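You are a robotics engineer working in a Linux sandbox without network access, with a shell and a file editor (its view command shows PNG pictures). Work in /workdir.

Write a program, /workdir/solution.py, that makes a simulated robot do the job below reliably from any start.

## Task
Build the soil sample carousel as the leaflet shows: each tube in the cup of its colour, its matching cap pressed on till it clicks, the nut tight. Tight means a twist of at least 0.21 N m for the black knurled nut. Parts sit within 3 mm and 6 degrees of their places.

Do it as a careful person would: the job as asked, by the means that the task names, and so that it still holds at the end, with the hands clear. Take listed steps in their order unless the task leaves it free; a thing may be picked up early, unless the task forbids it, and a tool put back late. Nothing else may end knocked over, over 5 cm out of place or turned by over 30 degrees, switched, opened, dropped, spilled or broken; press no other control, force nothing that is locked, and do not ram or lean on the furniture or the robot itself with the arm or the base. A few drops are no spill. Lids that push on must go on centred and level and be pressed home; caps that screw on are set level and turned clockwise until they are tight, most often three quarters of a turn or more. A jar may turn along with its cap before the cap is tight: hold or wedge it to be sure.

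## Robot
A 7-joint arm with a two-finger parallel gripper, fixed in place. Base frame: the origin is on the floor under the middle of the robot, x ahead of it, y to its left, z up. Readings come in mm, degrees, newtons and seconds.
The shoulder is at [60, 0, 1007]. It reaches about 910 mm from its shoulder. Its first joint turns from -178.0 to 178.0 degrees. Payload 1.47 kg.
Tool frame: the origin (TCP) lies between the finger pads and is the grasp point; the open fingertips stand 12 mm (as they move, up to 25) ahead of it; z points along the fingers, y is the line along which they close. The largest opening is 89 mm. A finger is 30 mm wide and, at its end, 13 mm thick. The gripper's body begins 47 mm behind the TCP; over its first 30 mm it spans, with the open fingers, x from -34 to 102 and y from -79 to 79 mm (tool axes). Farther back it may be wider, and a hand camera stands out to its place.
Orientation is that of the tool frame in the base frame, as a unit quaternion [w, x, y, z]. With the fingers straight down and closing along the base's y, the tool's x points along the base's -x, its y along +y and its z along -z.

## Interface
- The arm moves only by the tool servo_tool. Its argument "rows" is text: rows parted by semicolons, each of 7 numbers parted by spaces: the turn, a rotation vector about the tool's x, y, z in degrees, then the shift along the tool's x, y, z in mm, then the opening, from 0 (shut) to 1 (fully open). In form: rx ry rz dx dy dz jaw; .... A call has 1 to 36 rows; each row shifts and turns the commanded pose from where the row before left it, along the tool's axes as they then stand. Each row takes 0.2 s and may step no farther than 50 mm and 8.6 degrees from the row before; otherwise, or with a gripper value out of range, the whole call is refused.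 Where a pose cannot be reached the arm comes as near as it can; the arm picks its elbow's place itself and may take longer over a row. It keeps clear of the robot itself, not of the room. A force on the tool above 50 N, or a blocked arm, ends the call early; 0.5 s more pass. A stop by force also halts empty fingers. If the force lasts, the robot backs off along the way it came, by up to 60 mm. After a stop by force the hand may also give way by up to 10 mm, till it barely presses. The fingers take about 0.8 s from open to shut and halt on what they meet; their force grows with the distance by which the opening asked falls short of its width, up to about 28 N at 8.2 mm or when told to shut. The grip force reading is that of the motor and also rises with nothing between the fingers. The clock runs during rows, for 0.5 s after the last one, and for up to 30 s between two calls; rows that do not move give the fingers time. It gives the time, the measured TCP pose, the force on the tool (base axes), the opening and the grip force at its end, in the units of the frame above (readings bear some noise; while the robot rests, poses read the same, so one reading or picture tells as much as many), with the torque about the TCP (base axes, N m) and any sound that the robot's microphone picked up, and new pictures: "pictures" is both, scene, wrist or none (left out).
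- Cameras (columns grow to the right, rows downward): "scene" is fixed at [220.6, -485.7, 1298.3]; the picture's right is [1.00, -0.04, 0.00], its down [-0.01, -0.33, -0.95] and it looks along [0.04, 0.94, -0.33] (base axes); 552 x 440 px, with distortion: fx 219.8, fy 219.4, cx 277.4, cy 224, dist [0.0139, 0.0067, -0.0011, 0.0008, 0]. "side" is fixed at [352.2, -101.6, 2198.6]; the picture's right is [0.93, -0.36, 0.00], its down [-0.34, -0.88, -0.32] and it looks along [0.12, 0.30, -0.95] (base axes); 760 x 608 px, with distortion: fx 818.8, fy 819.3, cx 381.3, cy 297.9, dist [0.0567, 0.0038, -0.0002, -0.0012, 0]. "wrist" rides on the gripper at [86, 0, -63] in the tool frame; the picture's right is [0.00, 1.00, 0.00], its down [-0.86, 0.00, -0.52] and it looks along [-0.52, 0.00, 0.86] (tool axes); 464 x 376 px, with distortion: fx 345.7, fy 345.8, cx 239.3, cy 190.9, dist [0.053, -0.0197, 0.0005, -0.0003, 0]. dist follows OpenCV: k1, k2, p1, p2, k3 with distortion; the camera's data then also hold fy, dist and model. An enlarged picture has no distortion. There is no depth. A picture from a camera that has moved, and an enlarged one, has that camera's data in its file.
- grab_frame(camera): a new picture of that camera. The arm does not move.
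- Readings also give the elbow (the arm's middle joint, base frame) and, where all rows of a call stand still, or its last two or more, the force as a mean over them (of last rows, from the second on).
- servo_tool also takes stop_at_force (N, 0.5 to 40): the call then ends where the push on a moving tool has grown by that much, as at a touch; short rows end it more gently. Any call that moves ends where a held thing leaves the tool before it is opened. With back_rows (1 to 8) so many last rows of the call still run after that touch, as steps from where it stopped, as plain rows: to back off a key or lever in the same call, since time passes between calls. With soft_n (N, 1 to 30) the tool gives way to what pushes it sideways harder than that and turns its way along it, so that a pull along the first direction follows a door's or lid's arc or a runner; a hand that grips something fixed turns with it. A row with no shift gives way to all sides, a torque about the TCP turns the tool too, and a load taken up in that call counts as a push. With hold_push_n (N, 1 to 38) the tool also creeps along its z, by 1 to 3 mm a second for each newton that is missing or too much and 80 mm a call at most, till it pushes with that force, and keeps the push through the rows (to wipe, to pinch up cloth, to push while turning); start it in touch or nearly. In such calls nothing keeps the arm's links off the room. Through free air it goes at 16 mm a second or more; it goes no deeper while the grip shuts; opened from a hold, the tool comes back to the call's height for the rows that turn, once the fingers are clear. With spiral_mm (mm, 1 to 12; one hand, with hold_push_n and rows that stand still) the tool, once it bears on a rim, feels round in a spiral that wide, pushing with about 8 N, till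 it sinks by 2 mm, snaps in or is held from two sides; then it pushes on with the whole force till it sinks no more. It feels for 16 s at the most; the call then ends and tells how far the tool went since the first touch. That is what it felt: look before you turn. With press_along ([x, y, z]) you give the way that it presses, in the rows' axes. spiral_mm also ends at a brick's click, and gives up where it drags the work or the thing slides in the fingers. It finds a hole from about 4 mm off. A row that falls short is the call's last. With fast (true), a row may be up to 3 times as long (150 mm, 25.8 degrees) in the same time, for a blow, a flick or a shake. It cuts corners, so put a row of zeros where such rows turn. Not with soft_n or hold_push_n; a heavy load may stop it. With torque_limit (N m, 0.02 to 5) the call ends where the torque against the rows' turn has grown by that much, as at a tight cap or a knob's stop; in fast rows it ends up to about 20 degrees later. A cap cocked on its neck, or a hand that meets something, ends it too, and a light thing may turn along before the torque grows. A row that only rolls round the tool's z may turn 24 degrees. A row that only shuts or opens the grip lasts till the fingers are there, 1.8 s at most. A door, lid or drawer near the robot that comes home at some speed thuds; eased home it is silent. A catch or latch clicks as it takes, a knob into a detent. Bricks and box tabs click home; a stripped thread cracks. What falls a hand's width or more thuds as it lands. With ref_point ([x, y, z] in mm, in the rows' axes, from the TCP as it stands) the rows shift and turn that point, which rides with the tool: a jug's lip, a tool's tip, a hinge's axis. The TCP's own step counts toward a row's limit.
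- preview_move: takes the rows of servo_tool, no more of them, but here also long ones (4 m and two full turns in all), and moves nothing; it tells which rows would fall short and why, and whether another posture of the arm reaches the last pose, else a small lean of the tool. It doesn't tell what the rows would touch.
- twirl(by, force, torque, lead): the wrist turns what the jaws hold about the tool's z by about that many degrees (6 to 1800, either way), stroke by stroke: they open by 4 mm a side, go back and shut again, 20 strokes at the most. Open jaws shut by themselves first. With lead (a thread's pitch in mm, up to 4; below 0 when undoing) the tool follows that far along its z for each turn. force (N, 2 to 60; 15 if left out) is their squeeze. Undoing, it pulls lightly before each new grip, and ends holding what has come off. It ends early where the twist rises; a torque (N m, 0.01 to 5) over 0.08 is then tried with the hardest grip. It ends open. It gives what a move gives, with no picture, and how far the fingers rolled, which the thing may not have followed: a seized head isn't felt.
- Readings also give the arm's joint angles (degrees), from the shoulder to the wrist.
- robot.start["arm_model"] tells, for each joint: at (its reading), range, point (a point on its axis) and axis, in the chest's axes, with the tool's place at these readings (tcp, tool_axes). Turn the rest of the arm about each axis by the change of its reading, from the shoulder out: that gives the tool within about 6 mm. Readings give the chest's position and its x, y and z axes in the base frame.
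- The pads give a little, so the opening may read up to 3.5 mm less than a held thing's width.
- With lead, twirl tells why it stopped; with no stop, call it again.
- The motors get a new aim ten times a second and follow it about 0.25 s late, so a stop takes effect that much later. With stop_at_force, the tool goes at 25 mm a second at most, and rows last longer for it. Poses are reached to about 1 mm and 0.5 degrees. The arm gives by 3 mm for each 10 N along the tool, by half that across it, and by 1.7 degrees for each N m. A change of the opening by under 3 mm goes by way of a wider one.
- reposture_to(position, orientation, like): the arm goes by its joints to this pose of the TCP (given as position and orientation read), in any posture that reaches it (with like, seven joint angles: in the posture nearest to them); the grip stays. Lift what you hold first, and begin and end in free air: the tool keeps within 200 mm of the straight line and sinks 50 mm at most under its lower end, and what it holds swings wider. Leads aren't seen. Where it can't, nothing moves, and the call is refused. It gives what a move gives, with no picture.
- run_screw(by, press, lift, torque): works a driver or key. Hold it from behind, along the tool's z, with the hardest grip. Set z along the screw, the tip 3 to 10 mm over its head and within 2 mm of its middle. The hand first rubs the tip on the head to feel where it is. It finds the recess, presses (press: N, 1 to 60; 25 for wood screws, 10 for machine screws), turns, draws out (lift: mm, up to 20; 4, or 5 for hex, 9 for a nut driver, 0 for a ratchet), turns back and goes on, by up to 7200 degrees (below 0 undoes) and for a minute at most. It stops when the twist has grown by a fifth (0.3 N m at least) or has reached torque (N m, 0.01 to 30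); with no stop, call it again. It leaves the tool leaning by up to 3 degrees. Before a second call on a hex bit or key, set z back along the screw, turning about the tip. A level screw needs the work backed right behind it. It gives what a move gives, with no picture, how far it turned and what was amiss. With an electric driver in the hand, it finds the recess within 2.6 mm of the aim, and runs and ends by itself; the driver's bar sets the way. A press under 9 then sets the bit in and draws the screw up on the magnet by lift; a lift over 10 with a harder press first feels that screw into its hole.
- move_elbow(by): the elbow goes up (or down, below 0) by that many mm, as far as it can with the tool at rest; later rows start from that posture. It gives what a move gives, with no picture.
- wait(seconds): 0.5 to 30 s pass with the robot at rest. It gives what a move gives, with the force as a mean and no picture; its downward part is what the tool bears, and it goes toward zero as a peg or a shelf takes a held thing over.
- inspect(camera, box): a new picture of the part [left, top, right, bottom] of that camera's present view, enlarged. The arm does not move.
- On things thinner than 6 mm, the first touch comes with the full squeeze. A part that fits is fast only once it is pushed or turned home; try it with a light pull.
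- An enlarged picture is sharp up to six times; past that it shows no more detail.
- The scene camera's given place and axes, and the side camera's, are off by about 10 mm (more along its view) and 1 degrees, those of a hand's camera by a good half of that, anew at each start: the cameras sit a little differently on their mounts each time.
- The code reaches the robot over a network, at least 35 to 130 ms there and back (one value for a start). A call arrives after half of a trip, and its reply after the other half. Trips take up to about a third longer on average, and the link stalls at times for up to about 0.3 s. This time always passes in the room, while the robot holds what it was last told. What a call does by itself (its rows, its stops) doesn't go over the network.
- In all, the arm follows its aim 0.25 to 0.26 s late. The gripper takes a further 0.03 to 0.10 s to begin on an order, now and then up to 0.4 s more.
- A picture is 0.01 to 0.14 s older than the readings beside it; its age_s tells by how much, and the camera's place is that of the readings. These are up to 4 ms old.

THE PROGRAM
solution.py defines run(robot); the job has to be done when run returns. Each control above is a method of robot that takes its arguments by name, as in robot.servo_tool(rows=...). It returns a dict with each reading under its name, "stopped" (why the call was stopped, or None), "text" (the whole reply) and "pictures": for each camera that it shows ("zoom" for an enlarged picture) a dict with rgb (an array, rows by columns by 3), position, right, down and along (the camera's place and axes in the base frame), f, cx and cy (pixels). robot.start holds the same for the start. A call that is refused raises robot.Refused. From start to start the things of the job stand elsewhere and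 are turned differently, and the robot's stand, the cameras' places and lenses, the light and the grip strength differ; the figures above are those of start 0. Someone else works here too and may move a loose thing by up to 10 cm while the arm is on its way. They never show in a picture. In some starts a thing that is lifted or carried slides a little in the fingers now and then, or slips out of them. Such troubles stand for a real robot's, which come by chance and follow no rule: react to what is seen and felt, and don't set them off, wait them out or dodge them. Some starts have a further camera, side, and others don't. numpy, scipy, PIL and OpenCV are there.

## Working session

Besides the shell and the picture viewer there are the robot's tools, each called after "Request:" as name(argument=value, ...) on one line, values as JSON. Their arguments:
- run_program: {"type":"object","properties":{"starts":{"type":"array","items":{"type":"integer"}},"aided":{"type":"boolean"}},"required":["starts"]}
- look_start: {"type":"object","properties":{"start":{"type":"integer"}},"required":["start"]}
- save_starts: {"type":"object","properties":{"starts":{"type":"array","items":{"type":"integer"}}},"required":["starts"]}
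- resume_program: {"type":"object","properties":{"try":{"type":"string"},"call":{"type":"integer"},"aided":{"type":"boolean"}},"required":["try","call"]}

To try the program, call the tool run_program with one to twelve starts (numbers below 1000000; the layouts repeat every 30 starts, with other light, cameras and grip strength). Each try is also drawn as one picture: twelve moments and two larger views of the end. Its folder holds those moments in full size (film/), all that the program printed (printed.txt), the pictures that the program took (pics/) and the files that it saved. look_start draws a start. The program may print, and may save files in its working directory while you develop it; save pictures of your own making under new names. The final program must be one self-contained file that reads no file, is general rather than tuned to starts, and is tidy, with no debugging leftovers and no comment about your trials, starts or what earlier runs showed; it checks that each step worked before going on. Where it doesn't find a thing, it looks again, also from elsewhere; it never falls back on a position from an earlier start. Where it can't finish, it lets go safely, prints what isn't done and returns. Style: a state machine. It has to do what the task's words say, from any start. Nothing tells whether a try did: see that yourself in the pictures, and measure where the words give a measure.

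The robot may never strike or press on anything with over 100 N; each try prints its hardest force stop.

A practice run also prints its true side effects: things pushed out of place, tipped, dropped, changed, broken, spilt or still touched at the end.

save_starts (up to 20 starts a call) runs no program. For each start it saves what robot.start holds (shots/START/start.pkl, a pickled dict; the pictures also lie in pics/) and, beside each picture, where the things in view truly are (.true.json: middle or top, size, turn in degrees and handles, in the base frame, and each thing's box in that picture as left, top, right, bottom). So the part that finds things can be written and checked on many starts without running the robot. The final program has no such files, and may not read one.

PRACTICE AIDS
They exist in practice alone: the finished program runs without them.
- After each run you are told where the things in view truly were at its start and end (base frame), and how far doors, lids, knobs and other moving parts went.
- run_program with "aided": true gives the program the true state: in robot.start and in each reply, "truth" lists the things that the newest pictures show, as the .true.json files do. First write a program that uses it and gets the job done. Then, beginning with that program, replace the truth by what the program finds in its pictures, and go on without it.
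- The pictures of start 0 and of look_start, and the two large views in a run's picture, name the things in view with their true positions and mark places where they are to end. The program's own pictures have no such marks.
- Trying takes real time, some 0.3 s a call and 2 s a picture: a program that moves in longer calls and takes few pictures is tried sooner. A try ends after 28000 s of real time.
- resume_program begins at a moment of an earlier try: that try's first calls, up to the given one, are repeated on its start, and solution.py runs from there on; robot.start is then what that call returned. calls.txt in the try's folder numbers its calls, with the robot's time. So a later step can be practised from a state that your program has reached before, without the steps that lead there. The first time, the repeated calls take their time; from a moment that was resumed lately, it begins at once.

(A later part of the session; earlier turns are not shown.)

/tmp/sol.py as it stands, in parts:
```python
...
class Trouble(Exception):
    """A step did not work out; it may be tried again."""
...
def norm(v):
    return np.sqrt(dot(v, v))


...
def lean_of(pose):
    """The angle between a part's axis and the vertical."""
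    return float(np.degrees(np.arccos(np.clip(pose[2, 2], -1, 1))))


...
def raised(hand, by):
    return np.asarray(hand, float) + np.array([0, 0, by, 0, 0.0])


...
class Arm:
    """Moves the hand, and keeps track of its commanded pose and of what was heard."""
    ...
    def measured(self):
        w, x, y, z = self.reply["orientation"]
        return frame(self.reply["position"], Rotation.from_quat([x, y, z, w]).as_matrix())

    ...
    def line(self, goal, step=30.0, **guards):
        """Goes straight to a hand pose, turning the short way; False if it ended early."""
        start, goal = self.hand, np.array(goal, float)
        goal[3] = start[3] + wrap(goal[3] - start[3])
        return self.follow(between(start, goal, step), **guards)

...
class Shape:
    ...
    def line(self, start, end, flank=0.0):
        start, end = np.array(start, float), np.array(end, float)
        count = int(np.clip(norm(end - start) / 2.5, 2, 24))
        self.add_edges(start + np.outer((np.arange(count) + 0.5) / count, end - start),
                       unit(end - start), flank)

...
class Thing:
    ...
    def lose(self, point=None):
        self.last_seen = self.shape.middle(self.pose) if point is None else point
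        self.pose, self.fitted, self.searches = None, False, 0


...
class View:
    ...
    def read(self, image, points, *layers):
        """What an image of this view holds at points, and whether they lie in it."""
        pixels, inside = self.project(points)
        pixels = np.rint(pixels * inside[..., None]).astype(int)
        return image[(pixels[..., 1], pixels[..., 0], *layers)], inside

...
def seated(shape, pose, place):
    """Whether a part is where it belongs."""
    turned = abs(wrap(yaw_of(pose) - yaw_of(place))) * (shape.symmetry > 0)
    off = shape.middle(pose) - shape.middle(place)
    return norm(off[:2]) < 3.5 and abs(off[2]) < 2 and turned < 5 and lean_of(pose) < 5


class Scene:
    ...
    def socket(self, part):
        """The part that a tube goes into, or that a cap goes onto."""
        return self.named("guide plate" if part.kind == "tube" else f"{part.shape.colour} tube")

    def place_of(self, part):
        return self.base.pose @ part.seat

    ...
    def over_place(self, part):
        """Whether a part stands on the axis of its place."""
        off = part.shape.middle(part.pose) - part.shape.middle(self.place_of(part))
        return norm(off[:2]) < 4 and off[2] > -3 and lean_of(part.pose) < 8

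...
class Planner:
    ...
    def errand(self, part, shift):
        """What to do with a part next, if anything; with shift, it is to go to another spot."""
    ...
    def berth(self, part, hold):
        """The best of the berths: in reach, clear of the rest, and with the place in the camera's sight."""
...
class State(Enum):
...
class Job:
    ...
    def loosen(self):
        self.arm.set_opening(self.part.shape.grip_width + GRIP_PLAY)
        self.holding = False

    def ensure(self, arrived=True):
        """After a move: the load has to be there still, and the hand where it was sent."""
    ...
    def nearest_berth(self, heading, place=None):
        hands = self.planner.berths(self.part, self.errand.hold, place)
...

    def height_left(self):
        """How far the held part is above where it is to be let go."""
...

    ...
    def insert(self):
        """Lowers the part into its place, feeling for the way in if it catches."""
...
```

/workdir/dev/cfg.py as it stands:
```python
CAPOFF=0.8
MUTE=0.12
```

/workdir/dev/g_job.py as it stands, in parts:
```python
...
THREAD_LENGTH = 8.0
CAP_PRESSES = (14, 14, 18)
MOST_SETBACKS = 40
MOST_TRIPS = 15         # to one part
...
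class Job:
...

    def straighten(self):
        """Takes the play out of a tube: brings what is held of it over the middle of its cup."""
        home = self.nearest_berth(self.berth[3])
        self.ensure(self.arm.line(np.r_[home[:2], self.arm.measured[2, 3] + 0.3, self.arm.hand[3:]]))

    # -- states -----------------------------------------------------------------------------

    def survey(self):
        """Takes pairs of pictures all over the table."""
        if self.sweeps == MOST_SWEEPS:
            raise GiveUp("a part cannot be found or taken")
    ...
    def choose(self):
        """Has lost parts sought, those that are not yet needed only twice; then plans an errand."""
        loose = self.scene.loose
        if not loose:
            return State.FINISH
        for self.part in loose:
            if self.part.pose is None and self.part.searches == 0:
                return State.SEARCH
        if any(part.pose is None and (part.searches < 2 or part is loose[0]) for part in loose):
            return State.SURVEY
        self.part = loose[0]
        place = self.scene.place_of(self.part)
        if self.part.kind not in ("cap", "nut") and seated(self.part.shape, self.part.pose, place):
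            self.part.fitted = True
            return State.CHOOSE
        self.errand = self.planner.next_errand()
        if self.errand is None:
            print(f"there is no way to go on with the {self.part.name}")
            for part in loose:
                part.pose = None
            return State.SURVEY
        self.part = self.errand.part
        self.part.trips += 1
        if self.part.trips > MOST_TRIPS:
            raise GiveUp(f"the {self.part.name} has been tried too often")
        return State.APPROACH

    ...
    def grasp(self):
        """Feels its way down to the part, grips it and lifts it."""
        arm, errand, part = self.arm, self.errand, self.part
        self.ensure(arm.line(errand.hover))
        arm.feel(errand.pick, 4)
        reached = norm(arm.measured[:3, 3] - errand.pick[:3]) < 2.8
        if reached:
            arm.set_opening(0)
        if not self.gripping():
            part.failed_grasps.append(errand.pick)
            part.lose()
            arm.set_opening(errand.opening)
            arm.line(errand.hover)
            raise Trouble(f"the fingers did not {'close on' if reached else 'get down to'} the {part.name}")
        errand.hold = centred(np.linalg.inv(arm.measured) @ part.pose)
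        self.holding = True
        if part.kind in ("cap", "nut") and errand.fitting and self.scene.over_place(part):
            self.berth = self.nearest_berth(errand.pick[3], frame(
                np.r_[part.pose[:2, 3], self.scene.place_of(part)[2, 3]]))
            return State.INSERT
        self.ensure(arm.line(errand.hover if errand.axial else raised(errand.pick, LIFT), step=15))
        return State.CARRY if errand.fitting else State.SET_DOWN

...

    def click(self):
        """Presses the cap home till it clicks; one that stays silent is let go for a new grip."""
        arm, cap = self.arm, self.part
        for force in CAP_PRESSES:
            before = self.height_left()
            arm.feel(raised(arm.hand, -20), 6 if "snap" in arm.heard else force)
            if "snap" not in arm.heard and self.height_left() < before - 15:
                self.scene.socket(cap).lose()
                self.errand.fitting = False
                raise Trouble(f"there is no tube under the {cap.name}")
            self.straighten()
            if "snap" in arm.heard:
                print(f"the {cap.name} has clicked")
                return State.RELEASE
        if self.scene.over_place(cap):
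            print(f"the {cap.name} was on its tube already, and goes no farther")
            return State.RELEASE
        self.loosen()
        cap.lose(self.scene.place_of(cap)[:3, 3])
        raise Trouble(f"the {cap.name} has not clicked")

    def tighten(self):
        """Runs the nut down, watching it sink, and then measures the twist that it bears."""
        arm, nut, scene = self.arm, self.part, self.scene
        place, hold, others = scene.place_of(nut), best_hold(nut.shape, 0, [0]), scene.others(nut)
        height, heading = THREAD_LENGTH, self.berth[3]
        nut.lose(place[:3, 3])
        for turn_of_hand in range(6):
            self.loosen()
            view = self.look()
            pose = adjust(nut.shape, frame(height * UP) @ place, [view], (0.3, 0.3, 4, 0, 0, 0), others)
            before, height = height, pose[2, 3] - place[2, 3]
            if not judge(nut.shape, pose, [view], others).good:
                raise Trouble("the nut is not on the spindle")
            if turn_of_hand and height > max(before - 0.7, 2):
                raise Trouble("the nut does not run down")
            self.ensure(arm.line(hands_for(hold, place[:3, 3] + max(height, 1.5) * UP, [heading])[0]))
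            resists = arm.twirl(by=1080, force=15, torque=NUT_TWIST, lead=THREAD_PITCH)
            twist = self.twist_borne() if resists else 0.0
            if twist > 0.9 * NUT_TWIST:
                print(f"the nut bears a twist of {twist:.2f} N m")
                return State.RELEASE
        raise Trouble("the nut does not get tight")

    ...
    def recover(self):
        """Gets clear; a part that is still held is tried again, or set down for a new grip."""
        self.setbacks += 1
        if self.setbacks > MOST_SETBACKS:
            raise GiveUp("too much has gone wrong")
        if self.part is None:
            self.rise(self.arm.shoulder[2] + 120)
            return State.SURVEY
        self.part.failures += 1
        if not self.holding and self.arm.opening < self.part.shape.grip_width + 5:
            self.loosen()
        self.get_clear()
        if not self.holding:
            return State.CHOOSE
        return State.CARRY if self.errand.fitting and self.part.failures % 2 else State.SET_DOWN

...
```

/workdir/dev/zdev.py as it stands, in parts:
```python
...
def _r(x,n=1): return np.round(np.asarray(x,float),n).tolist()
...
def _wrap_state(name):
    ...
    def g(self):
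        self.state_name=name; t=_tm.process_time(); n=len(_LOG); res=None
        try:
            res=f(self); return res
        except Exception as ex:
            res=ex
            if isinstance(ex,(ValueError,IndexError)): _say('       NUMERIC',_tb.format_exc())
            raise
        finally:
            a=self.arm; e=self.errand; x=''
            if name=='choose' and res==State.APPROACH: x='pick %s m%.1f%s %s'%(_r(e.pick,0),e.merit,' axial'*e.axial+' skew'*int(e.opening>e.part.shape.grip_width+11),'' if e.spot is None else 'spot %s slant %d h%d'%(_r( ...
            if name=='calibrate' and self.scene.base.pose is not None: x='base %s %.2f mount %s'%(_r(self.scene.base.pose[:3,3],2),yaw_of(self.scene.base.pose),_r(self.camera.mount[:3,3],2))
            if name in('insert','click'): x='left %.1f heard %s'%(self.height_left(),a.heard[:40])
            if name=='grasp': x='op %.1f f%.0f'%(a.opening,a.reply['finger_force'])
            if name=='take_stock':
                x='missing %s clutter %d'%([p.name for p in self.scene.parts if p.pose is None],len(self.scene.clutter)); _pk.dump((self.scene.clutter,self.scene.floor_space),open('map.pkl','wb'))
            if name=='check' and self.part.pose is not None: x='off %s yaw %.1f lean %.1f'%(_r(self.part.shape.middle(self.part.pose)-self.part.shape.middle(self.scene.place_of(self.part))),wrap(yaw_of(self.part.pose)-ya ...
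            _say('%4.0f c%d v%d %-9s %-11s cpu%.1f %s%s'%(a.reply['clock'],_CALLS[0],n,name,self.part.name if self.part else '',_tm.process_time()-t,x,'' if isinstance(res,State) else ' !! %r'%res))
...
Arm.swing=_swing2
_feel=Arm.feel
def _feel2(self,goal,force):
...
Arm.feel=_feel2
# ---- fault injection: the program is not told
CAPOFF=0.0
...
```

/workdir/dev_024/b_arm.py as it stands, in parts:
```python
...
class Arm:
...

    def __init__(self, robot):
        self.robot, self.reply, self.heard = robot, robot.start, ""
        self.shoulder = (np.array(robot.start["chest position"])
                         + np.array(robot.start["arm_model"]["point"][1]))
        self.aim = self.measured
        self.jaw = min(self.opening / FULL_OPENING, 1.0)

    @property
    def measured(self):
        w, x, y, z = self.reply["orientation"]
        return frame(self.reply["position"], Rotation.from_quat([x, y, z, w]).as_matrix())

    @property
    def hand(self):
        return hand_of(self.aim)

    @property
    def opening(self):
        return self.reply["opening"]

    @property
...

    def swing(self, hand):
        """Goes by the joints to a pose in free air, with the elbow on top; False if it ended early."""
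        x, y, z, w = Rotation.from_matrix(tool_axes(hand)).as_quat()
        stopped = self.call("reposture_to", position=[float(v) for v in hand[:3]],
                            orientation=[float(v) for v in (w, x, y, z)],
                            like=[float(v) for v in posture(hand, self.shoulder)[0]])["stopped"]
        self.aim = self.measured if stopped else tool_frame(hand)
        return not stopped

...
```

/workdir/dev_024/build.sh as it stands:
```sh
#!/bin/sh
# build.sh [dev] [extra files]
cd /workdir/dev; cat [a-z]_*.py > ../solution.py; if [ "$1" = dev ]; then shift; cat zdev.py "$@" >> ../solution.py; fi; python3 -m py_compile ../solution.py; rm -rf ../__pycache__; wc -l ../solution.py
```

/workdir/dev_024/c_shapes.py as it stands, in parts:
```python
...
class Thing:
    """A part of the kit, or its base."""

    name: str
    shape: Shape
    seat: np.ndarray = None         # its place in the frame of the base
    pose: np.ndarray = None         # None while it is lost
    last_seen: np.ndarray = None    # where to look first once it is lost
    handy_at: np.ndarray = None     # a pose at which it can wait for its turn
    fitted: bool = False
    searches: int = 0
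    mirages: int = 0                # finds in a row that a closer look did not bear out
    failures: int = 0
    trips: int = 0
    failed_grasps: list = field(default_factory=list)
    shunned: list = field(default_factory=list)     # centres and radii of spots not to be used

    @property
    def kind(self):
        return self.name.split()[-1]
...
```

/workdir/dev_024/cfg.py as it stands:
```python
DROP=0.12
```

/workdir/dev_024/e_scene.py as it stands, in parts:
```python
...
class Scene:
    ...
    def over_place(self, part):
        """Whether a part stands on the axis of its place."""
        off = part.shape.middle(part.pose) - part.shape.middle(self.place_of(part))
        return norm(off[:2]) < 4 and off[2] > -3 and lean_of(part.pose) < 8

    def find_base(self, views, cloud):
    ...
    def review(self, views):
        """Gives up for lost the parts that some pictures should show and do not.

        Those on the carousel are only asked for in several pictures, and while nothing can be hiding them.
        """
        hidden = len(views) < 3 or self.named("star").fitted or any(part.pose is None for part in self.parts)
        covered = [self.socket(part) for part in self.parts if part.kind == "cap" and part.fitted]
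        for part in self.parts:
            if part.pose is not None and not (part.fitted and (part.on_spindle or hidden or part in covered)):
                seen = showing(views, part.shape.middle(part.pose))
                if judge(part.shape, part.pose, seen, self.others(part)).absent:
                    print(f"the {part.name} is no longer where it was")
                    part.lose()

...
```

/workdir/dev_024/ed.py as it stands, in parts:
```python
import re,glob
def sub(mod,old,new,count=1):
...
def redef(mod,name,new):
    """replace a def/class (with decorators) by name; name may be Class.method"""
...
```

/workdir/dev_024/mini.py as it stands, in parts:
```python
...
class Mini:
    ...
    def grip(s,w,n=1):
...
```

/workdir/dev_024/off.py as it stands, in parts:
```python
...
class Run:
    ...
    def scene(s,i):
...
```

```bash
cd /workdir; export OMP_NUM_THREADS=1 OPENBLAS_NUM_THREADS=1; cat > /tmp/e2.py <<'EOF'
import sys; sys.path.insert(0,'/workdir/dev')
from ed import *
sub('g','''CAP_PRESSES = (14, 14, 18)
''','''CAP_PRESS = 16.0
''')
sub('c','''    fitted: bool = False
''','''    fitted: bool = False
    fast: bool = False              # clicked on, or screwed tight
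''')
sub('b','''    def swing(self, hand):''','''    def steer(self, over, drop=0.0):
        """A small step down, which also makes up for how far the hand is off the vertical over a point."""
        return self.line(self.hand - np.r_[self.measured[:2, 3] - over, drop, 0, 0])

    def swing(self, hand):''')
sub('b','''    @property
    def joints(self):''','''    @property
    def push(self):
        return self.reply["contact_force"][2]

    @property
    def joints(self):''')
sub('e','''        return norm(off[:2]) < 4 and off[2] > -3 and lean_of(part.pose) < 8
''','''        return norm(off[:2]) < 8 and off[2] > -3 and lean_of(part.pose) < 8

    def is_home(self, part):
        """Whether a part that has been found needs no more work."""
        if part.kind in ("cap", "nut"):
            return part.fast and self.over_place(part)
        return seated(part.shape, part.pose, self.place_of(part))
''')
sub('e','''if part.kind == "cap" and part.fitted]''','''if part.kind == "cap" and part.fast]''')
sub('g','''        place = self.scene.place_of(self.part)
        if self.part.kind not in ("cap", "nut") and seated(self.part.shape, self.part.pose, place):
''','''        if self.scene.is_home(self.part):
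''')
sub('g','''        self.holding = True
        if part.kind in''','''        self.holding, part.fast = True, False
        if part.kind in''')
redef('g','Job.straighten','''
    def straighten(self):
        """Takes up the play of a tube and the plates: brings what is held exactly over its place."""
        home = self.nearest_berth(self.berth[3])[:2]
        for _ in range(5):
            if norm(self.arm.measured[:2, 3] - home) < 0.5:
                break
            self.ensure(self.arm.steer(home, -0.3 * (self.arm.push > 1)))
        return home
''')
redef('g','Job.click','''
    def click(self):
        """Presses the cap straight home till it clicks; one that stays silent is let go for a new grip."""
        arm, cap = self.arm, self.part
        cap.fast = "snap" in arm.heard
        home = self.straighten()
        eased, height = arm.hand, self.height_left()
        for _ in range(14):
            self.ensure(arm.steer(home, 1.5))
            cap.fast = "snap" in arm.heard
            if arm.push > (4 if cap.fast or self.height_left() < -4 else CAP_PRESS):
                break
        if self.height_left() < -12 and not cap.fast:
            self.scene.socket(cap).lose()
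            self.errand.fitting = False
            raise Trouble(f"there is no tube under the {cap.name}")
        self.ensure(arm.line(raised(eased, self.height_left() - height)))
        self.straighten()
        cap.fast = "snap" in arm.heard
        if not cap.fast and not self.scene.over_place(cap):
            self.loosen()
            cap.lose(self.scene.place_of(cap)[:3, 3])
            raise Trouble(f"the {cap.name} has not clicked")
        print(f"the {cap.name}", "has clicked" if cap.fast else "was on its tube already and goes no farther")
        cap.fast = True
        return State.RELEASE
''')
sub('g','''                print(f"the nut bears a twist of {twist:.2f} N m")
''','''                print(f"the nut bears a twist of {twist:.2f} N m")
                nut.fast = True
''')
sub('g','''        self.part.failures += 1
''','''        self.part.failures += 1
        if self.holding and self.part.fast:
            return State.RELEASE
''')
p='/workdir/dev/zdev.py'; s=open(p).read()
a=s.index('_feel=Arm.feel'); b=s.index('# ---- fault injection')
s=s[:a]+"""_steer=Arm.steer; _ST=[]
def _steer2(self,over,drop=0.0):
    if not _ST: _ST.append('from %s'%_r(self.measured[:2,3]-over))
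    r=_steer(self,over,drop); _ST.append('%s%.1f/%.1f/%.0fN%s'%('v'*int(drop>1),norm(self.measured[:2,3]-over),_JOB[0].height_left(),self.push,'*'*('snap' in self.heard))); return r
Arm.steer=_steer2
"""+s[b:]
s=s.replace("x='left %.1f heard %s'%(self.height_left(),a.heard[:40])","x='left %.1f heard %s %s'%(self.height_left(),a.heard[:40],' '.join(_ST)); _ST.clear()")
open(p,'w').write(s)
EOF
python3 /tmp/e2.py; printf 'CAPOFF=0.8\nMUTE=0.1\n' > dev/cfg.py; sh dev/build.sh dev cfg.py; awk 'length>110' dev/[a-z]_*.py
```

```text
2429 ../solution.py
```

Request:
run_program(starts=[80,81,82,83,84,85,86,88,26,52], aided=true)

```text
start 80: the program ran to its end; ended at 1274 s after 706 calls; force stops 0; side effects: none; picture: runs/030_start80/film.png
truly, at the start (base frame, mm): brass collar middle [298.0, 355.0, 744.0], turned -62.0 degrees; white cup plate middle [286.0, 643.0, 762.0], turned 102.0 degrees; grey guide plate middle [697.0, 279.0, 761.0], turned -48.0 degrees; orange star keeper middle [566.0, 113.0, 750.0], turned 171.0 degrees; red sample tube middle [37.0, 622.0, 777.0], turned -72.0 degrees; yellow sample tube middle [470.0, 516.0, 777.0], turned -166.0 degrees; green sample tube middle [300.0, 440.0, 777.0], turned -156.0 degrees; blue sample tube middle [384.0, 381.0, 783.0], turned -73.0 degrees; purple sample tube middle [236.0, 339.0, 777.0], turned -52.0 degrees; red tube cap middle [199.0, 522.0, 747.0], turned -155.0 degrees; yellow tube cap middle [328.0, 300.0, 747.0], turned 36.0 degrees; green tube cap middle [360.0, 251.0, 747.0], turned -109.0 degrees; blue tube cap middle [438.0, 604.0, 747.0], turned -45.0 degrees; purple tube cap middle [516.0, 300.0, 747.0], turned 99.0 degrees; black knurled nut middle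 [429.0, 185.0, 750.0], turned 122.0 degrees
truly, at the end (base frame, mm): brass collar middle [431.0, 403.0, 796.0], turned -101.0 degrees; white cup plate middle [432.0, 403.0, 823.0], turned -45.0 degrees; grey guide plate middle [432.0, 403.0, 866.0], turned -45.0 degrees; orange star keeper middle [428.0, 400.0, 897.0], turned -45.0 degrees; red sample tube middle [399.0, 371.0, 842.0], turned -148.0 degrees; yellow sample tube middle [452.0, 362.0, 842.0], turned -162.0 degrees; green sample tube middle [477.0, 410.0, 842.0], turned 36.0 degrees; blue sample tube middle [439.0, 448.0, 842.0], turned 77.0 degrees; purple sample tube middle [391.0, 424.0, 842.0], turned -81.0 degrees; red tube cap middle [399.0, 371.0, 879.0], turned 175.0 degrees; yellow tube cap middle [452.0, 362.0, 879.0], turned 78.0 degrees; green tube cap middle [477.0, 410.0, 879.0], turned 128.0 degrees; blue tube cap middle [439.0, 448.0, 879.0], turned -102.0 degrees; purple tube cap middle [391.0, 424.0, 879.0], turned 159.0 degrees; black knurled nut middle [431.0, 403.0, 917.0], turned 83.0 degrees; carousel leaflet middle [703.0, 566.0, 873.0], turned -38.0 degrees
carry: the red tube slipped out of the fingers
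insert: the yellow cap stops 7 mm short of its place
the yellow cap has clicked
the green cap has clicked
the blue cap has clicked
insert: the purple cap stops 7 mm short of its place
the purple cap has clicked
the red cap has clicked
the nut bears a twist of 0.29 N m
The carousel is built.

start 81: the program ran to its end; ended at 1634 s after 962 calls; force stops 0; side effects: none; picture: runs/030_start81/film.png
truly, at the start (base frame, mm): brass collar middle [646.0, 171.0, 744.0], turned 127.0 degrees; white cup plate middle [347.0, 379.0, 762.0], turned -44.0 degrees; grey guide plate middle [747.0, 94.0, 761.0], turned 114.0 degrees; orange star keeper middle [662.0, -63.0, 750.0], turned 81.0 degrees; red sample tube middle [86.0, 482.0, 777.0], turned -174.0 degrees; yellow sample tube middle [486.0, 410.0, 777.0], turned -55.0 degrees; green sample tube middle [435.0, 315.0, 777.0], turned 56.0 degrees; blue sample tube middle [213.0, 435.0, 777.0], turned 43.0 degrees; purple sample tube middle [477.0, 298.0, 783.0], turned -48.0 degrees; red tube cap middle [378.0, 226.0, 747.0], turned 2.0 degrees; yellow tube cap middle [685.0, 226.0, 747.0], turned 24.0 degrees; green tube cap middle [400.0, 141.0, 747.0], turned 42.0 degrees; blue tube cap middle [295.0, 200.0, 747.0], turned -40.0 degrees; purple tube cap middle [472.0, 152.0, 747.0], turned -154.0 degrees; black knurled nut middle [597.0, 36.0, 750.0], turned -5.0 degrees; carousel leaflet middle [753.0, 371.0, 873.0], turned -45.0 degrees
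truly, at the end (base frame, mm): brass collar middle [502.0, 262.0, 796.0], turned 143.0 degrees; white cup plate middle [502.0, 262.0, 823.0], turned -44.0 degrees; grey guide plate middle [502.0, 262.0, 866.0], turned -45.0 degrees; orange star keeper middle [499.0, 258.0, 897.0], turned -45.0 degrees; red sample tube middle [470.0, 229.0, 842.0], turned -81.0 degrees; yellow sample tube middle [522.0, 221.0, 842.0], turned -40.0 degrees; green sample tube middle [548.0, 269.0, 842.0], turned 130.0 degrees; blue sample tube middle [509.0, 307.0, 842.0], turned -38.0 degrees; purple sample tube middle [461.0, 282.0, 842.0], turned -16.0 degrees; red tube cap middle [470.0, 229.0, 879.0], turned 160.0 degrees; yellow tube cap middle [522.0, 221.0, 879.0], turned 67.0 degrees; green tube cap middle [548.0, 269.0, 879.0], turned -96.0 degrees; blue tube cap middle [509.0, 307.0, 879.0], turned -75.0 degrees; purple tube cap middle [461.0, 282.0, 879.0], turned -52.0 degrees; black knurled nut middle [502.0, 262.0, 917.0], turned 3.0 degrees; carousel leaflet middle [753.0, 371.0, 873.0], turned -45.0 degrees
carry: the green tube slipped out of the fingers
grasp: the fingers did not get down to the green tube
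carry: the blue tube slipped out of the fingers
the red cap is no longer where it was
set_down: the blue tube slipped out of the fingers
insert: the yellow cap stops 7 mm short of its place
insert: the yellow cap stops 7 mm short of its place
the yellow cap has clicked
the green cap has clicked
the blue cap has clicked
the purple cap has clicked
the red cap has clicked
the nut bears a twist of 0.29 N m
The carousel is built.

start 82: the program ran to its end; ended at 1122 s after 648 calls; force stops 0; side effects: none; picture: runs/030_start82/film.png
truly, at the start (base frame, mm): brass collar middle [270.0, 300.0, 744.0], turned 93.0 degrees; white cup plate middle [243.0, 612.0, 762.0], turned -6.0 degrees; grey guide plate middle [493.0, 223.0, 761.0], turned 43.0 degrees; orange star keeper middle [650.0, 60.0, 750.0], turned 22.0 degrees; red sample tube middle [278.0, 403.0, 777.0], turned 120.0 degrees; yellow sample tube middle [57.0, 632.0, 777.0], turned 22.0 degrees; green sample tube middle [48.0, 461.0, 777.0], turned -76.0 degrees; blue sample tube middle [367.0, 469.0, 777.0], turned -123.0 degrees; purple sample tube middle [332.0, 499.0, 777.0], turned 36.0 degrees; red tube cap middle [158.0, 515.0, 747.0], turned -127.0 degrees; yellow tube cap middle [643.0, 219.0, 747.0], turned -167.0 degrees; green tube cap middle [373.0, 174.0, 747.0], turned 53.0 degrees; blue tube cap middle [233.0, 445.0, 747.0], turned 122.0 degrees; purple tube cap middle [481.0, 53.0, 747.0], turned 5.0 degrees; black knurled nut middle [445.0, 488.0, 750.0], turned 87.0 degrees
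truly, at the end (base frame, mm): brass collar middle [396.0, 367.0, 796.0], turned 80.0 degrees; white cup plate middle [396.0, 368.0, 823.0], turned -45.0 degrees; grey guide plate middle [396.0, 368.0, 866.0], turned -46.0 degrees; orange star keeper middle [393.0, 365.0, 897.0], turned -45.0 degrees; red sample tube middle [364.0, 336.0, 842.0], turned 110.0 degrees; yellow sample tube middle [417.0, 327.0, 842.0], turned 145.0 degrees; green sample tube middle [442.0, 375.0, 842.0], turned 111.0 degrees; blue sample tube middle [404.0, 413.0, 842.0], turned -163.0 degrees; purple sample tube middle [356.0, 389.0, 842.0], turned 107.0 degrees; red tube cap middle [364.0, 336.0, 879.0], turned 113.0 degrees; yellow tube cap middle [417.0, 327.0, 879.0], turned -115.0 degrees; green tube cap middle [442.0, 375.0, 879.0], turned 25.0 degrees; blue tube cap middle [404.0, 413.0, 879.0], turned 20.0 degrees; purple tube cap middle [356.0, 389.0, 879.0], turned -58.0 degrees; black knurled nut middle [396.0, 368.0, 917.0], turned 55.0 degrees; carousel leaflet middle [655.0, 527.0, 873.0], turned -48.0 degrees
the yellow cap has clicked
insert: the green cap stops 6 mm short of its place
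insert: the green cap stops 7 mm short of its place
the green cap has clicked
the blue cap has clicked
the purple cap has clicked
the red cap has clicked
the nut bears a twist of 0.31 N m
The carousel is built.

start 83: the program ran to its end; ended at 1302 s after 732 calls; force stops 0; side effects: none; picture: runs/030_start83/film.png
truly, at the start (base frame, mm): brass collar middle [395.0, 308.0, 744.0], turned 76.0 degrees; white cup plate middle [414.0, 442.0, 762.0], turned -45.0 degrees; grey guide plate middle [720.0, 232.0, 761.0], turned -86.0 degrees; orange star keeper middle [813.0, -24.0, 750.0], turned -150.0 degrees; red sample tube middle [552.0, 495.0, 777.0], turned -43.0 degrees; yellow sample tube middle [612.0, 396.0, 777.0], turned 82.0 degrees; green sample tube middle [148.0, 616.0, 777.0], turned 38.0 degrees; blue sample tube middle [489.0, 185.0, 777.0], turned -73.0 degrees; purple sample tube middle [499.0, 264.0, 783.0], turned 94.0 degrees; red tube cap middle [429.0, 233.0, 747.0], turned 28.0 degrees; yellow tube cap middle [657.0, 36.0, 747.0], turned 110.0 degrees; green tube cap middle [713.0, 12.0, 747.0], turned -122.0 degrees; blue tube cap middle [310.0, 508.0, 747.0], turned -113.0 degrees; purple tube cap middle [554.0, 148.0, 747.0], turned 178.0 degrees; black knurled nut middle [494.0, 107.0, 750.0], turned 57.0 degrees
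truly, at the end (base frame, mm): brass collar middle [538.0, 297.0, 796.0], turned 41.0 degrees; white cup plate middle [538.0, 297.0, 823.0], turned -45.0 degrees; grey guide plate middle [538.0, 297.0, 866.0], turned -45.0 degrees; orange star keeper middle [534.0, 294.0, 897.0], turned -45.0 degrees; red sample tube middle [504.0, 264.0, 842.0], turned -123.0 degrees; yellow sample tube middle [559.0, 256.0, 842.0], turned -17.0 degrees; green sample tube middle [584.0, 304.0, 842.0], turned 16.0 degrees; blue sample tube middle [546.0, 343.0, 842.0], turned 118.0 degrees; purple sample tube middle [497.0, 318.0, 842.0], turned 39.0 degrees; red tube cap middle [504.0, 264.0, 879.0], turned -105.0 degrees; yellow tube cap middle [559.0, 256.0, 879.0], turned 65.0 degrees; green tube cap middle [584.0, 304.0, 879.0], turned 46.0 degrees; blue tube cap middle [546.0, 343.0, 879.0], turned -168.0 degrees; purple tube cap middle [497.0, 318.0, 879.0], turned 95.0 degrees; black knurled nut middle [537.0, 297.0, 917.0], turned 60.0 degrees; carousel leaflet middle [747.0, 504.0, 873.0], turned -46.0 degrees
grasp: the fingers did not close on the red cap
the yellow cap has clicked
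insert: the green cap stops 6 mm short of its place
the green cap has clicked
the blue cap has clicked
the purple cap has clicked
insert: the red cap stops 6 mm short of its place
the red cap has clicked
the nut bears a twist of 0.32 N m
The carousel is built.

start 84: the program ran to its end; ended at 1570 s after 918 calls; force stops 0; side effects: none; picture: runs/030_start84/film.png
truly, at the start (base frame, mm): brass collar middle [506.0, 162.0, 744.0], turned -127.0 degrees; white cup plate middle [297.0, 594.0, 762.0], turned -4.0 degrees; grey guide plate middle [548.0, 298.0, 761.0], turned -21.0 degrees; orange star keeper middle [712.0, 205.0, 750.0], turned -177.0 degrees; red sample tube middle [261.0, 329.0, 777.0], turned 49.0 degrees; yellow sample tube middle [489.0, 498.0, 753.0], turned 130.0 degrees; green sample tube middle [42.0, 529.0, 777.0], turned -35.0 degrees; blue sample tube middle [164.0, 676.0, 777.0], turned -176.0 degrees; purple sample tube middle [121.0, 616.0, 777.0], turned -6.0 degrees; red tube cap middle [326.0, 292.0, 747.0], turned 139.0 degrees; yellow tube cap middle [436.0, 194.0, 747.0], turned 74.0 degrees; green tube cap middle [396.0, 251.0, 747.0], turned -108.0 degrees; blue tube cap middle [305.0, 369.0, 747.0], turned 81.0 degrees; purple tube cap middle [633.0, 103.0, 747.0], turned -77.0 degrees; black knurled nut middle [561.0, 497.0, 750.0], turned -146.0 degrees
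truly, at the end (base frame, mm): brass collar middle [396.0, 439.0, 796.0], turned -138.0 degrees; white cup plate middle [396.0, 438.0, 823.0], turned -48.0 degrees; grey guide plate middle [396.0, 438.0, 866.0], turned -47.0 degrees; orange star keeper middle [393.0, 435.0, 897.0], turned -45.0 degrees; red sample tube middle [362.0, 407.0, 842.0], turned 41.0 degrees; yellow sample tube middle [416.0, 397.0, 842.0], turned -66.0 degrees; green sample tube middle [442.0, 444.0, 842.0], turned 153.0 degrees; blue sample tube middle [405.0, 483.0, 842.0], turned 81.0 degrees; purple sample tube middle [356.0, 461.0, 842.0], turned -37.0 degrees; red tube cap middle [362.0, 407.0, 879.0], turned -74.0 degrees; yellow tube cap middle [416.0, 397.0, 879.0], turned 54.0 degrees; green tube cap middle [442.0, 444.0, 879.0], turned 12.0 degrees; blue tube cap middle [405.0, 483.0, 879.0], turned 150.0 degrees; purple tube cap middle [356.0, 461.0, 879.0], turned -156.0 degrees; black knurled nut middle [396.0, 438.0, 917.0], turned -145.0 degrees; carousel leaflet middle [621.0, 652.0, 873.0], turned -47.0 degrees
carry: the collar slipped out of the fingers
the yellow cap has clicked
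the green cap has clicked
insert: the blue cap stops 7 mm short of its place
the blue cap has clicked
insert: the purple cap stops 8 mm short of its place
the purple cap has clicked
insert: the red cap stops 6 mm short of its place
insert: the red cap stops 7 mm short of its place
the red cap has clicked
grasp: the fingers did not close on the star
set_down: the star slipped out of the fingers
carry: the star slipped out of the fingers
insert: the star stops 3 mm short of its place
the nut bears a twist of 0.31 N m
The carousel is built.

start 85: the program ran to its end; ended at 1314 s after 741 calls; force stops 0; side effects: none; picture: runs/030_start85/film.png
truly, at the start (base frame, mm): brass collar middle [551.0, 50.0, 744.0], turned -100.0 degrees; white cup plate middle [446.0, 541.0, 762.0], turned -121.0 degrees; grey guide plate middle [664.0, 280.0, 761.0], turned -23.0 degrees; orange star keeper middle [771.0, 112.0, 750.0], turned 19.0 degrees; red sample tube middle [172.0, 604.0, 777.0], turned 21.0 degrees; yellow sample tube middle [581.0, 454.0, 777.0], turned 118.0 degrees; green sample tube middle [293.0, 554.0, 777.0], turned -65.0 degrees; blue sample tube middle [602.0, 399.0, 777.0], turned 135.0 degrees; purple sample tube middle [354.0, 452.0, 777.0], turned 55.0 degrees; red tube cap middle [404.0, 405.0, 747.0], turned 138.0 degrees; yellow tube cap middle [362.0, 288.0, 747.0], turned 52.0 degrees; green tube cap middle [655.0, 40.0, 747.0], turned 138.0 degrees; blue tube cap middle [410.0, 251.0, 747.0], turned 177.0 degrees; purple tube cap middle [531.0, 118.0, 747.0], turned -85.0 degrees; black knurled nut middle [474.0, 195.0, 750.0], turned -160.0 degrees
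truly, at the end (base frame, mm): brass collar middle [502.0, 332.0, 796.0], turned -45.0 degrees; white cup plate middle [502.0, 332.0, 823.0], turned -44.0 degrees; grey guide plate middle [502.0, 332.0, 866.0], turned -45.0 degrees; orange star keeper middle [499.0, 330.0, 897.0], turned -45.0 degrees; red sample tube middle [469.0, 299.0, 842.0], turned 114.0 degrees; yellow sample tube middle [523.0, 291.0, 842.0], turned 163.0 degrees; green sample tube middle [547.0, 339.0, 842.0], turned -94.0 degrees; blue sample tube middle [509.0, 378.0, 842.0], turned 141.0 degrees; purple sample tube middle [461.0, 353.0, 842.0], turned 27.0 degrees; red tube cap middle [469.0, 299.0, 879.0], turned 107.0 degrees; yellow tube cap middle [523.0, 291.0, 879.0], turned -27.0 degrees; green tube cap middle [547.0, 339.0, 879.0], turned -52.0 degrees; blue tube cap middle [509.0, 378.0, 879.0], turned 77.0 degrees; purple tube cap middle [461.0, 353.0, 879.0], turned -152.0 degrees; black knurled nut middle [502.0, 332.0, 917.0], turned -177.0 degrees; carousel leaflet middle [773.0, 502.0, 873.0], turned -44.0 degrees
the yellow cap has clicked
the green cap has clicked
click: the blue cap has not clicked
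the blue cap has clicked
the purple cap has clicked
insert: the red cap stops 7 mm short of its place
the red cap has clicked
the nut bears a twist of 0.38 N m
The carousel is built.

start 86: the program ran to its end; ended at 1502 s after 800 calls; force stops 0; side effects: none; picture: runs/030_start86/film.png
truly, at the start (base frame, mm): brass collar middle [494.0, 485.0, 744.0], turned -45.0 degrees; white cup plate middle [356.0, 575.0, 762.0], turned -48.0 degrees; grey guide plate middle [622.0, 269.0, 761.0], turned -45.0 degrees; orange star keeper middle [701.0, 93.0, 750.0], turned 34.0 degrees; red sample tube middle [69.0, 550.0, 777.0], turned 113.0 degrees; yellow sample tube middle [149.0, 412.0, 777.0], turned 137.0 degrees; green sample tube middle [416.0, 463.0, 777.0], turned 15.0 degrees; blue sample tube middle [267.0, 508.0, 777.0], turned -161.0 degrees; purple sample tube middle [227.0, 592.0, 777.0], turned -105.0 degrees; red tube cap middle [391.0, 229.0, 747.0], turned 42.0 degrees; yellow tube cap middle [434.0, 271.0, 747.0], turned -109.0 degrees; green tube cap middle [597.0, 413.0, 747.0], turned 89.0 degrees; blue tube cap middle [366.0, 434.0, 747.0], turned 149.0 degrees; purple tube cap middle [569.0, 135.0, 747.0], turned -168.0 degrees; black knurled nut middle [484.0, 231.0, 750.0], turned 93.0 degrees
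truly, at the end (base frame, mm): brass collar middle [467.0, 368.0, 796.0], turned -63.0 degrees; white cup plate middle [467.0, 368.0, 823.0], turned -44.0 degrees; grey guide plate middle [467.0, 368.0, 866.0], turned -45.0 degrees; orange star keeper middle [464.0, 365.0, 897.0], turned -45.0 degrees; red sample tube middle [434.0, 336.0, 842.0], turned 105.0 degrees; yellow sample tube middle [488.0, 327.0, 842.0], turned 119.0 degrees; green sample tube middle [513.0, 375.0, 842.0], turned 56.0 degrees; blue sample tube middle [474.0, 414.0, 842.0], turned 93.0 degrees; purple sample tube middle [426.0, 389.0, 842.0], turned -138.0 degrees; red tube cap middle [434.0, 336.0, 879.0], turned -57.0 degrees; yellow tube cap middle [488.0, 327.0, 879.0], turned -167.0 degrees; green tube cap middle [513.0, 375.0, 879.0], turned 117.0 degrees; blue tube cap middle [474.0, 414.0, 879.0], turned 87.0 degrees; purple tube cap middle [426.0, 389.0, 879.0], turned 118.0 degrees; black knurled nut middle [467.0, 368.0, 917.0], turned 56.0 degrees; carousel leaflet middle [726.0, 518.0, 873.0], turned -50.0 degrees
grasp: the fingers did not close on the collar
insert: the yellow cap stops 6 mm short of its place
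insert: the yellow cap stops 6 mm short of its place
the yellow cap has clicked
insert: the green cap stops 6 mm short of its place
the green cap has clicked
insert: the blue cap stops 6 mm short of its place
insert: the blue cap stops 5 mm short of its place
the blue cap has clicked
the purple cap has clicked
insert: the red cap stops 6 mm short of its place
the red cap has clicked
the nut bears a twist of 0.28 N m
The carousel is built.

start 88: the program ran to its end; ended at 1447 s after 874 calls; force stops 0; side effects: none; picture: runs/030_start88/film.png
truly, at the start (base frame, mm): brass collar middle [505.0, -49.0, 744.0], turned -128.0 degrees; white cup plate middle [666.0, 234.0, 762.0], turned 32.0 degrees; grey guide plate middle [650.0, -190.0, 761.0], turned 79.0 degrees; orange star keeper middle [640.0, -416.0, 750.0], turned -71.0 degrees; red sample tube middle [520.0, -85.0, 753.0], turned -88.0 degrees; yellow sample tube middle [538.0, 55.0, 777.0], turned 21.0 degrees; green sample tube middle [708.0, 369.0, 777.0], turned 7.0 degrees; blue sample tube middle [643.0, 33.0, 783.0], turned 64.0 degrees; purple sample tube middle [524.0, 398.0, 777.0], turned 150.0 degrees; red tube cap middle [472.0, -109.0, 747.0], turned -18.0 degrees; yellow tube cap middle [523.0, -275.0, 747.0], turned 122.0 degrees; green tube cap middle [768.0, -220.0, 747.0], turned -137.0 degrees; blue tube cap middle [770.0, -1.0, 747.0], turned -98.0 degrees; purple tube cap middle [444.0, 127.0, 747.0], turned -10.0 degrees; black knurled nut middle [508.0, -363.0, 750.0], turned -79.0 degrees
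truly, at the end (base frame, mm): brass collar middle [640.0, -20.0, 796.0], turned -116.0 degrees; white cup plate middle [640.0, -20.0, 823.0], turned -90.0 degrees; grey guide plate middle [640.0, -20.0, 866.0], turned -90.0 degrees; orange star keeper middle [636.0, -20.0, 897.0], turned -90.0 degrees; red sample tube middle [594.0, -19.0, 842.0], turned 176.0 degrees; yellow sample tube middle [626.0, -64.0, 842.0], turned 10.0 degrees; green sample tube middle [677.0, -47.0, 842.0], turned -111.0 degrees; blue sample tube middle [677.0, 7.0, 842.0], turned 47.0 degrees; purple sample tube middle [625.0, 24.0, 842.0], turned -22.0 degrees; red tube cap middle [594.0, -19.0, 879.0], turned 101.0 degrees; yellow tube cap middle [626.0, -64.0, 879.0], turned -178.0 degrees; green tube cap middle [677.0, -47.0, 879.0], turned -137.0 degrees; blue tube cap middle [677.0, 7.0, 879.0], turned -72.0 degrees; purple tube cap middle [625.0, 24.0, 879.0], turned -119.0 degrees; black knurled nut middle [640.0, -20.0, 917.0], turned -60.0 degrees; carousel leaflet middle [932.0, -58.0, 873.0], turned -82.0 degrees
the yellow cap has clicked
insert: the green cap stops 7 mm short of its place
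the green cap has clicked
grasp: the fingers did not close on the blue cap
insert: the blue cap stops 7 mm short of its place
the blue cap has clicked
the purple cap has clicked
the red cap has clicked
the nut bears a twist of 0.33 N m
The carousel is built.

start 26: the program ran to its end; ended at 1252 s after 714 calls; force stops 0; side effects: none; picture: runs/030_start26/film.png
truly, at the start (base frame, mm): brass collar middle [494.0, 485.0, 744.0], turned -45.0 degrees; white cup plate middle [356.0, 575.0, 762.0], turned -48.0 degrees; grey guide plate middle [622.0, 269.0, 761.0], turned -45.0 degrees; orange star keeper middle [701.0, 93.0, 750.0], turned 34.0 degrees; red sample tube middle [69.0, 550.0, 777.0], turned 113.0 degrees; yellow sample tube middle [149.0, 412.0, 777.0], turned 137.0 degrees; green sample tube middle [416.0, 463.0, 777.0], turned 15.0 degrees; blue sample tube middle [267.0, 508.0, 777.0], turned -161.0 degrees; purple sample tube middle [227.0, 592.0, 777.0], turned -105.0 degrees; red tube cap middle [391.0, 229.0, 747.0], turned 42.0 degrees; yellow tube cap middle [434.0, 271.0, 747.0], turned -109.0 degrees; green tube cap middle [597.0, 413.0, 747.0], turned 89.0 degrees; blue tube cap middle [366.0, 434.0, 747.0], turned 149.0 degrees; purple tube cap middle [569.0, 135.0, 747.0], turned -168.0 degrees; black knurled nut middle [484.0, 231.0, 750.0], turned 93.0 degrees
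truly, at the end (base frame, mm): brass collar middle [467.0, 368.0, 796.0], turned -39.0 degrees; white cup plate middle [467.0, 368.0, 823.0], turned -46.0 degrees; grey guide plate middle [467.0, 368.0, 866.0], turned -45.0 degrees; orange star keeper middle [464.0, 365.0, 897.0], turned -45.0 degrees; red sample tube middle [434.0, 335.0, 842.0], turned 108.0 degrees; yellow sample tube middle [488.0, 327.0, 842.0], turned 117.0 degrees; green sample tube middle [513.0, 375.0, 842.0], turned 54.0 degrees; blue sample tube middle [475.0, 413.0, 842.0], turned 97.0 degrees; purple sample tube middle [426.0, 389.0, 842.0], turned -134.0 degrees; red tube cap middle [434.0, 335.0, 879.0], turned -57.0 degrees; yellow tube cap middle [488.0, 327.0, 879.0], turned -80.0 degrees; green tube cap middle [513.0, 375.0, 879.0], turned 118.0 degrees; blue tube cap middle [475.0, 413.0, 879.0], turned 168.0 degrees; purple tube cap middle [426.0, 389.0, 879.0], turned -103.0 degrees; black knurled nut middle [467.0, 368.0, 917.0], turned 52.0 degrees; carousel leaflet middle [726.0, 518.0, 873.0], turned -50.0 degrees
the yellow cap has clicked
the green cap has clicked
the blue cap has clicked
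insert: the purple cap stops 6 mm short of its place
insert: the purple cap stops 6 mm short of its place
the purple cap has clicked
insert: the red cap stops 7 mm short of its place
the red cap has clicked
the nut bears a twist of 0.36 N m
The carousel is built.

start 52: the program ran to its end; ended at 1074 s after 658 calls; force stops 0; side effects: none; picture: runs/030_start52/film.png
truly, at the start (base frame, mm): brass collar middle [270.0, 300.0, 744.0], turned 93.0 degrees; white cup plate middle [243.0, 612.0, 762.0], turned -6.0 degrees; grey guide plate middle [493.0, 223.0, 761.0], turned 43.0 degrees; orange star keeper middle [650.0, 60.0, 750.0], turned 22.0 degrees; red sample tube middle [278.0, 403.0, 777.0], turned 120.0 degrees; yellow sample tube middle [57.0, 632.0, 777.0], turned 22.0 degrees; green sample tube middle [48.0, 461.0, 777.0], turned -76.0 degrees; blue sample tube middle [367.0, 469.0, 777.0], turned -123.0 degrees; purple sample tube middle [332.0, 499.0, 777.0], turned 36.0 degrees; red tube cap middle [158.0, 515.0, 747.0], turned -127.0 degrees; yellow tube cap middle [643.0, 219.0, 747.0], turned -167.0 degrees; green tube cap middle [373.0, 174.0, 747.0], turned 53.0 degrees; blue tube cap middle [233.0, 445.0, 747.0], turned 122.0 degrees; purple tube cap middle [481.0, 53.0, 747.0], turned 5.0 degrees; black knurled nut middle [445.0, 488.0, 750.0], turned 87.0 degrees
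truly, at the end (base frame, mm): brass collar middle [396.0, 368.0, 796.0], turned 71.0 degrees; white cup plate middle [396.0, 368.0, 823.0], turned -43.0 degrees; grey guide plate middle [396.0, 367.0, 866.0], turned -43.0 degrees; orange star keeper middle [392.0, 365.0, 897.0], turned -45.0 degrees; red sample tube middle [364.0, 334.0, 842.0], turned 110.0 degrees; yellow sample tube middle [418.0, 327.0, 842.0], turned 4.0 degrees; green sample tube middle [441.0, 376.0, 842.0], turned -105.0 degrees; blue sample tube middle [402.0, 413.0, 842.0], turned -122.0 degrees; purple sample tube middle [355.0, 387.0, 842.0], turned 103.0 degrees; red tube cap middle [364.0, 334.0, 879.0], turned 135.0 degrees; yellow tube cap middle [418.0, 327.0, 879.0], turned -125.0 degrees; green tube cap middle [441.0, 376.0, 879.0], turned -117.0 degrees; blue tube cap middle [402.0, 413.0, 879.0], turned 13.0 degrees; purple tube cap middle [355.0, 387.0, 879.0], turned -62.0 degrees; black knurled nut middle [396.0, 368.0, 917.0], turned 53.0 degrees; carousel leaflet middle [655.0, 527.0, 873.0], turned -48.0 degrees
the yellow cap has clicked
the green cap has clicked
the blue cap has clicked
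click: the purple cap has not clicked
the purple cap was on its tube already and goes no farther
the red cap has clicked
the nut bears a twist of 0.29 N m
The carousel is built.
```

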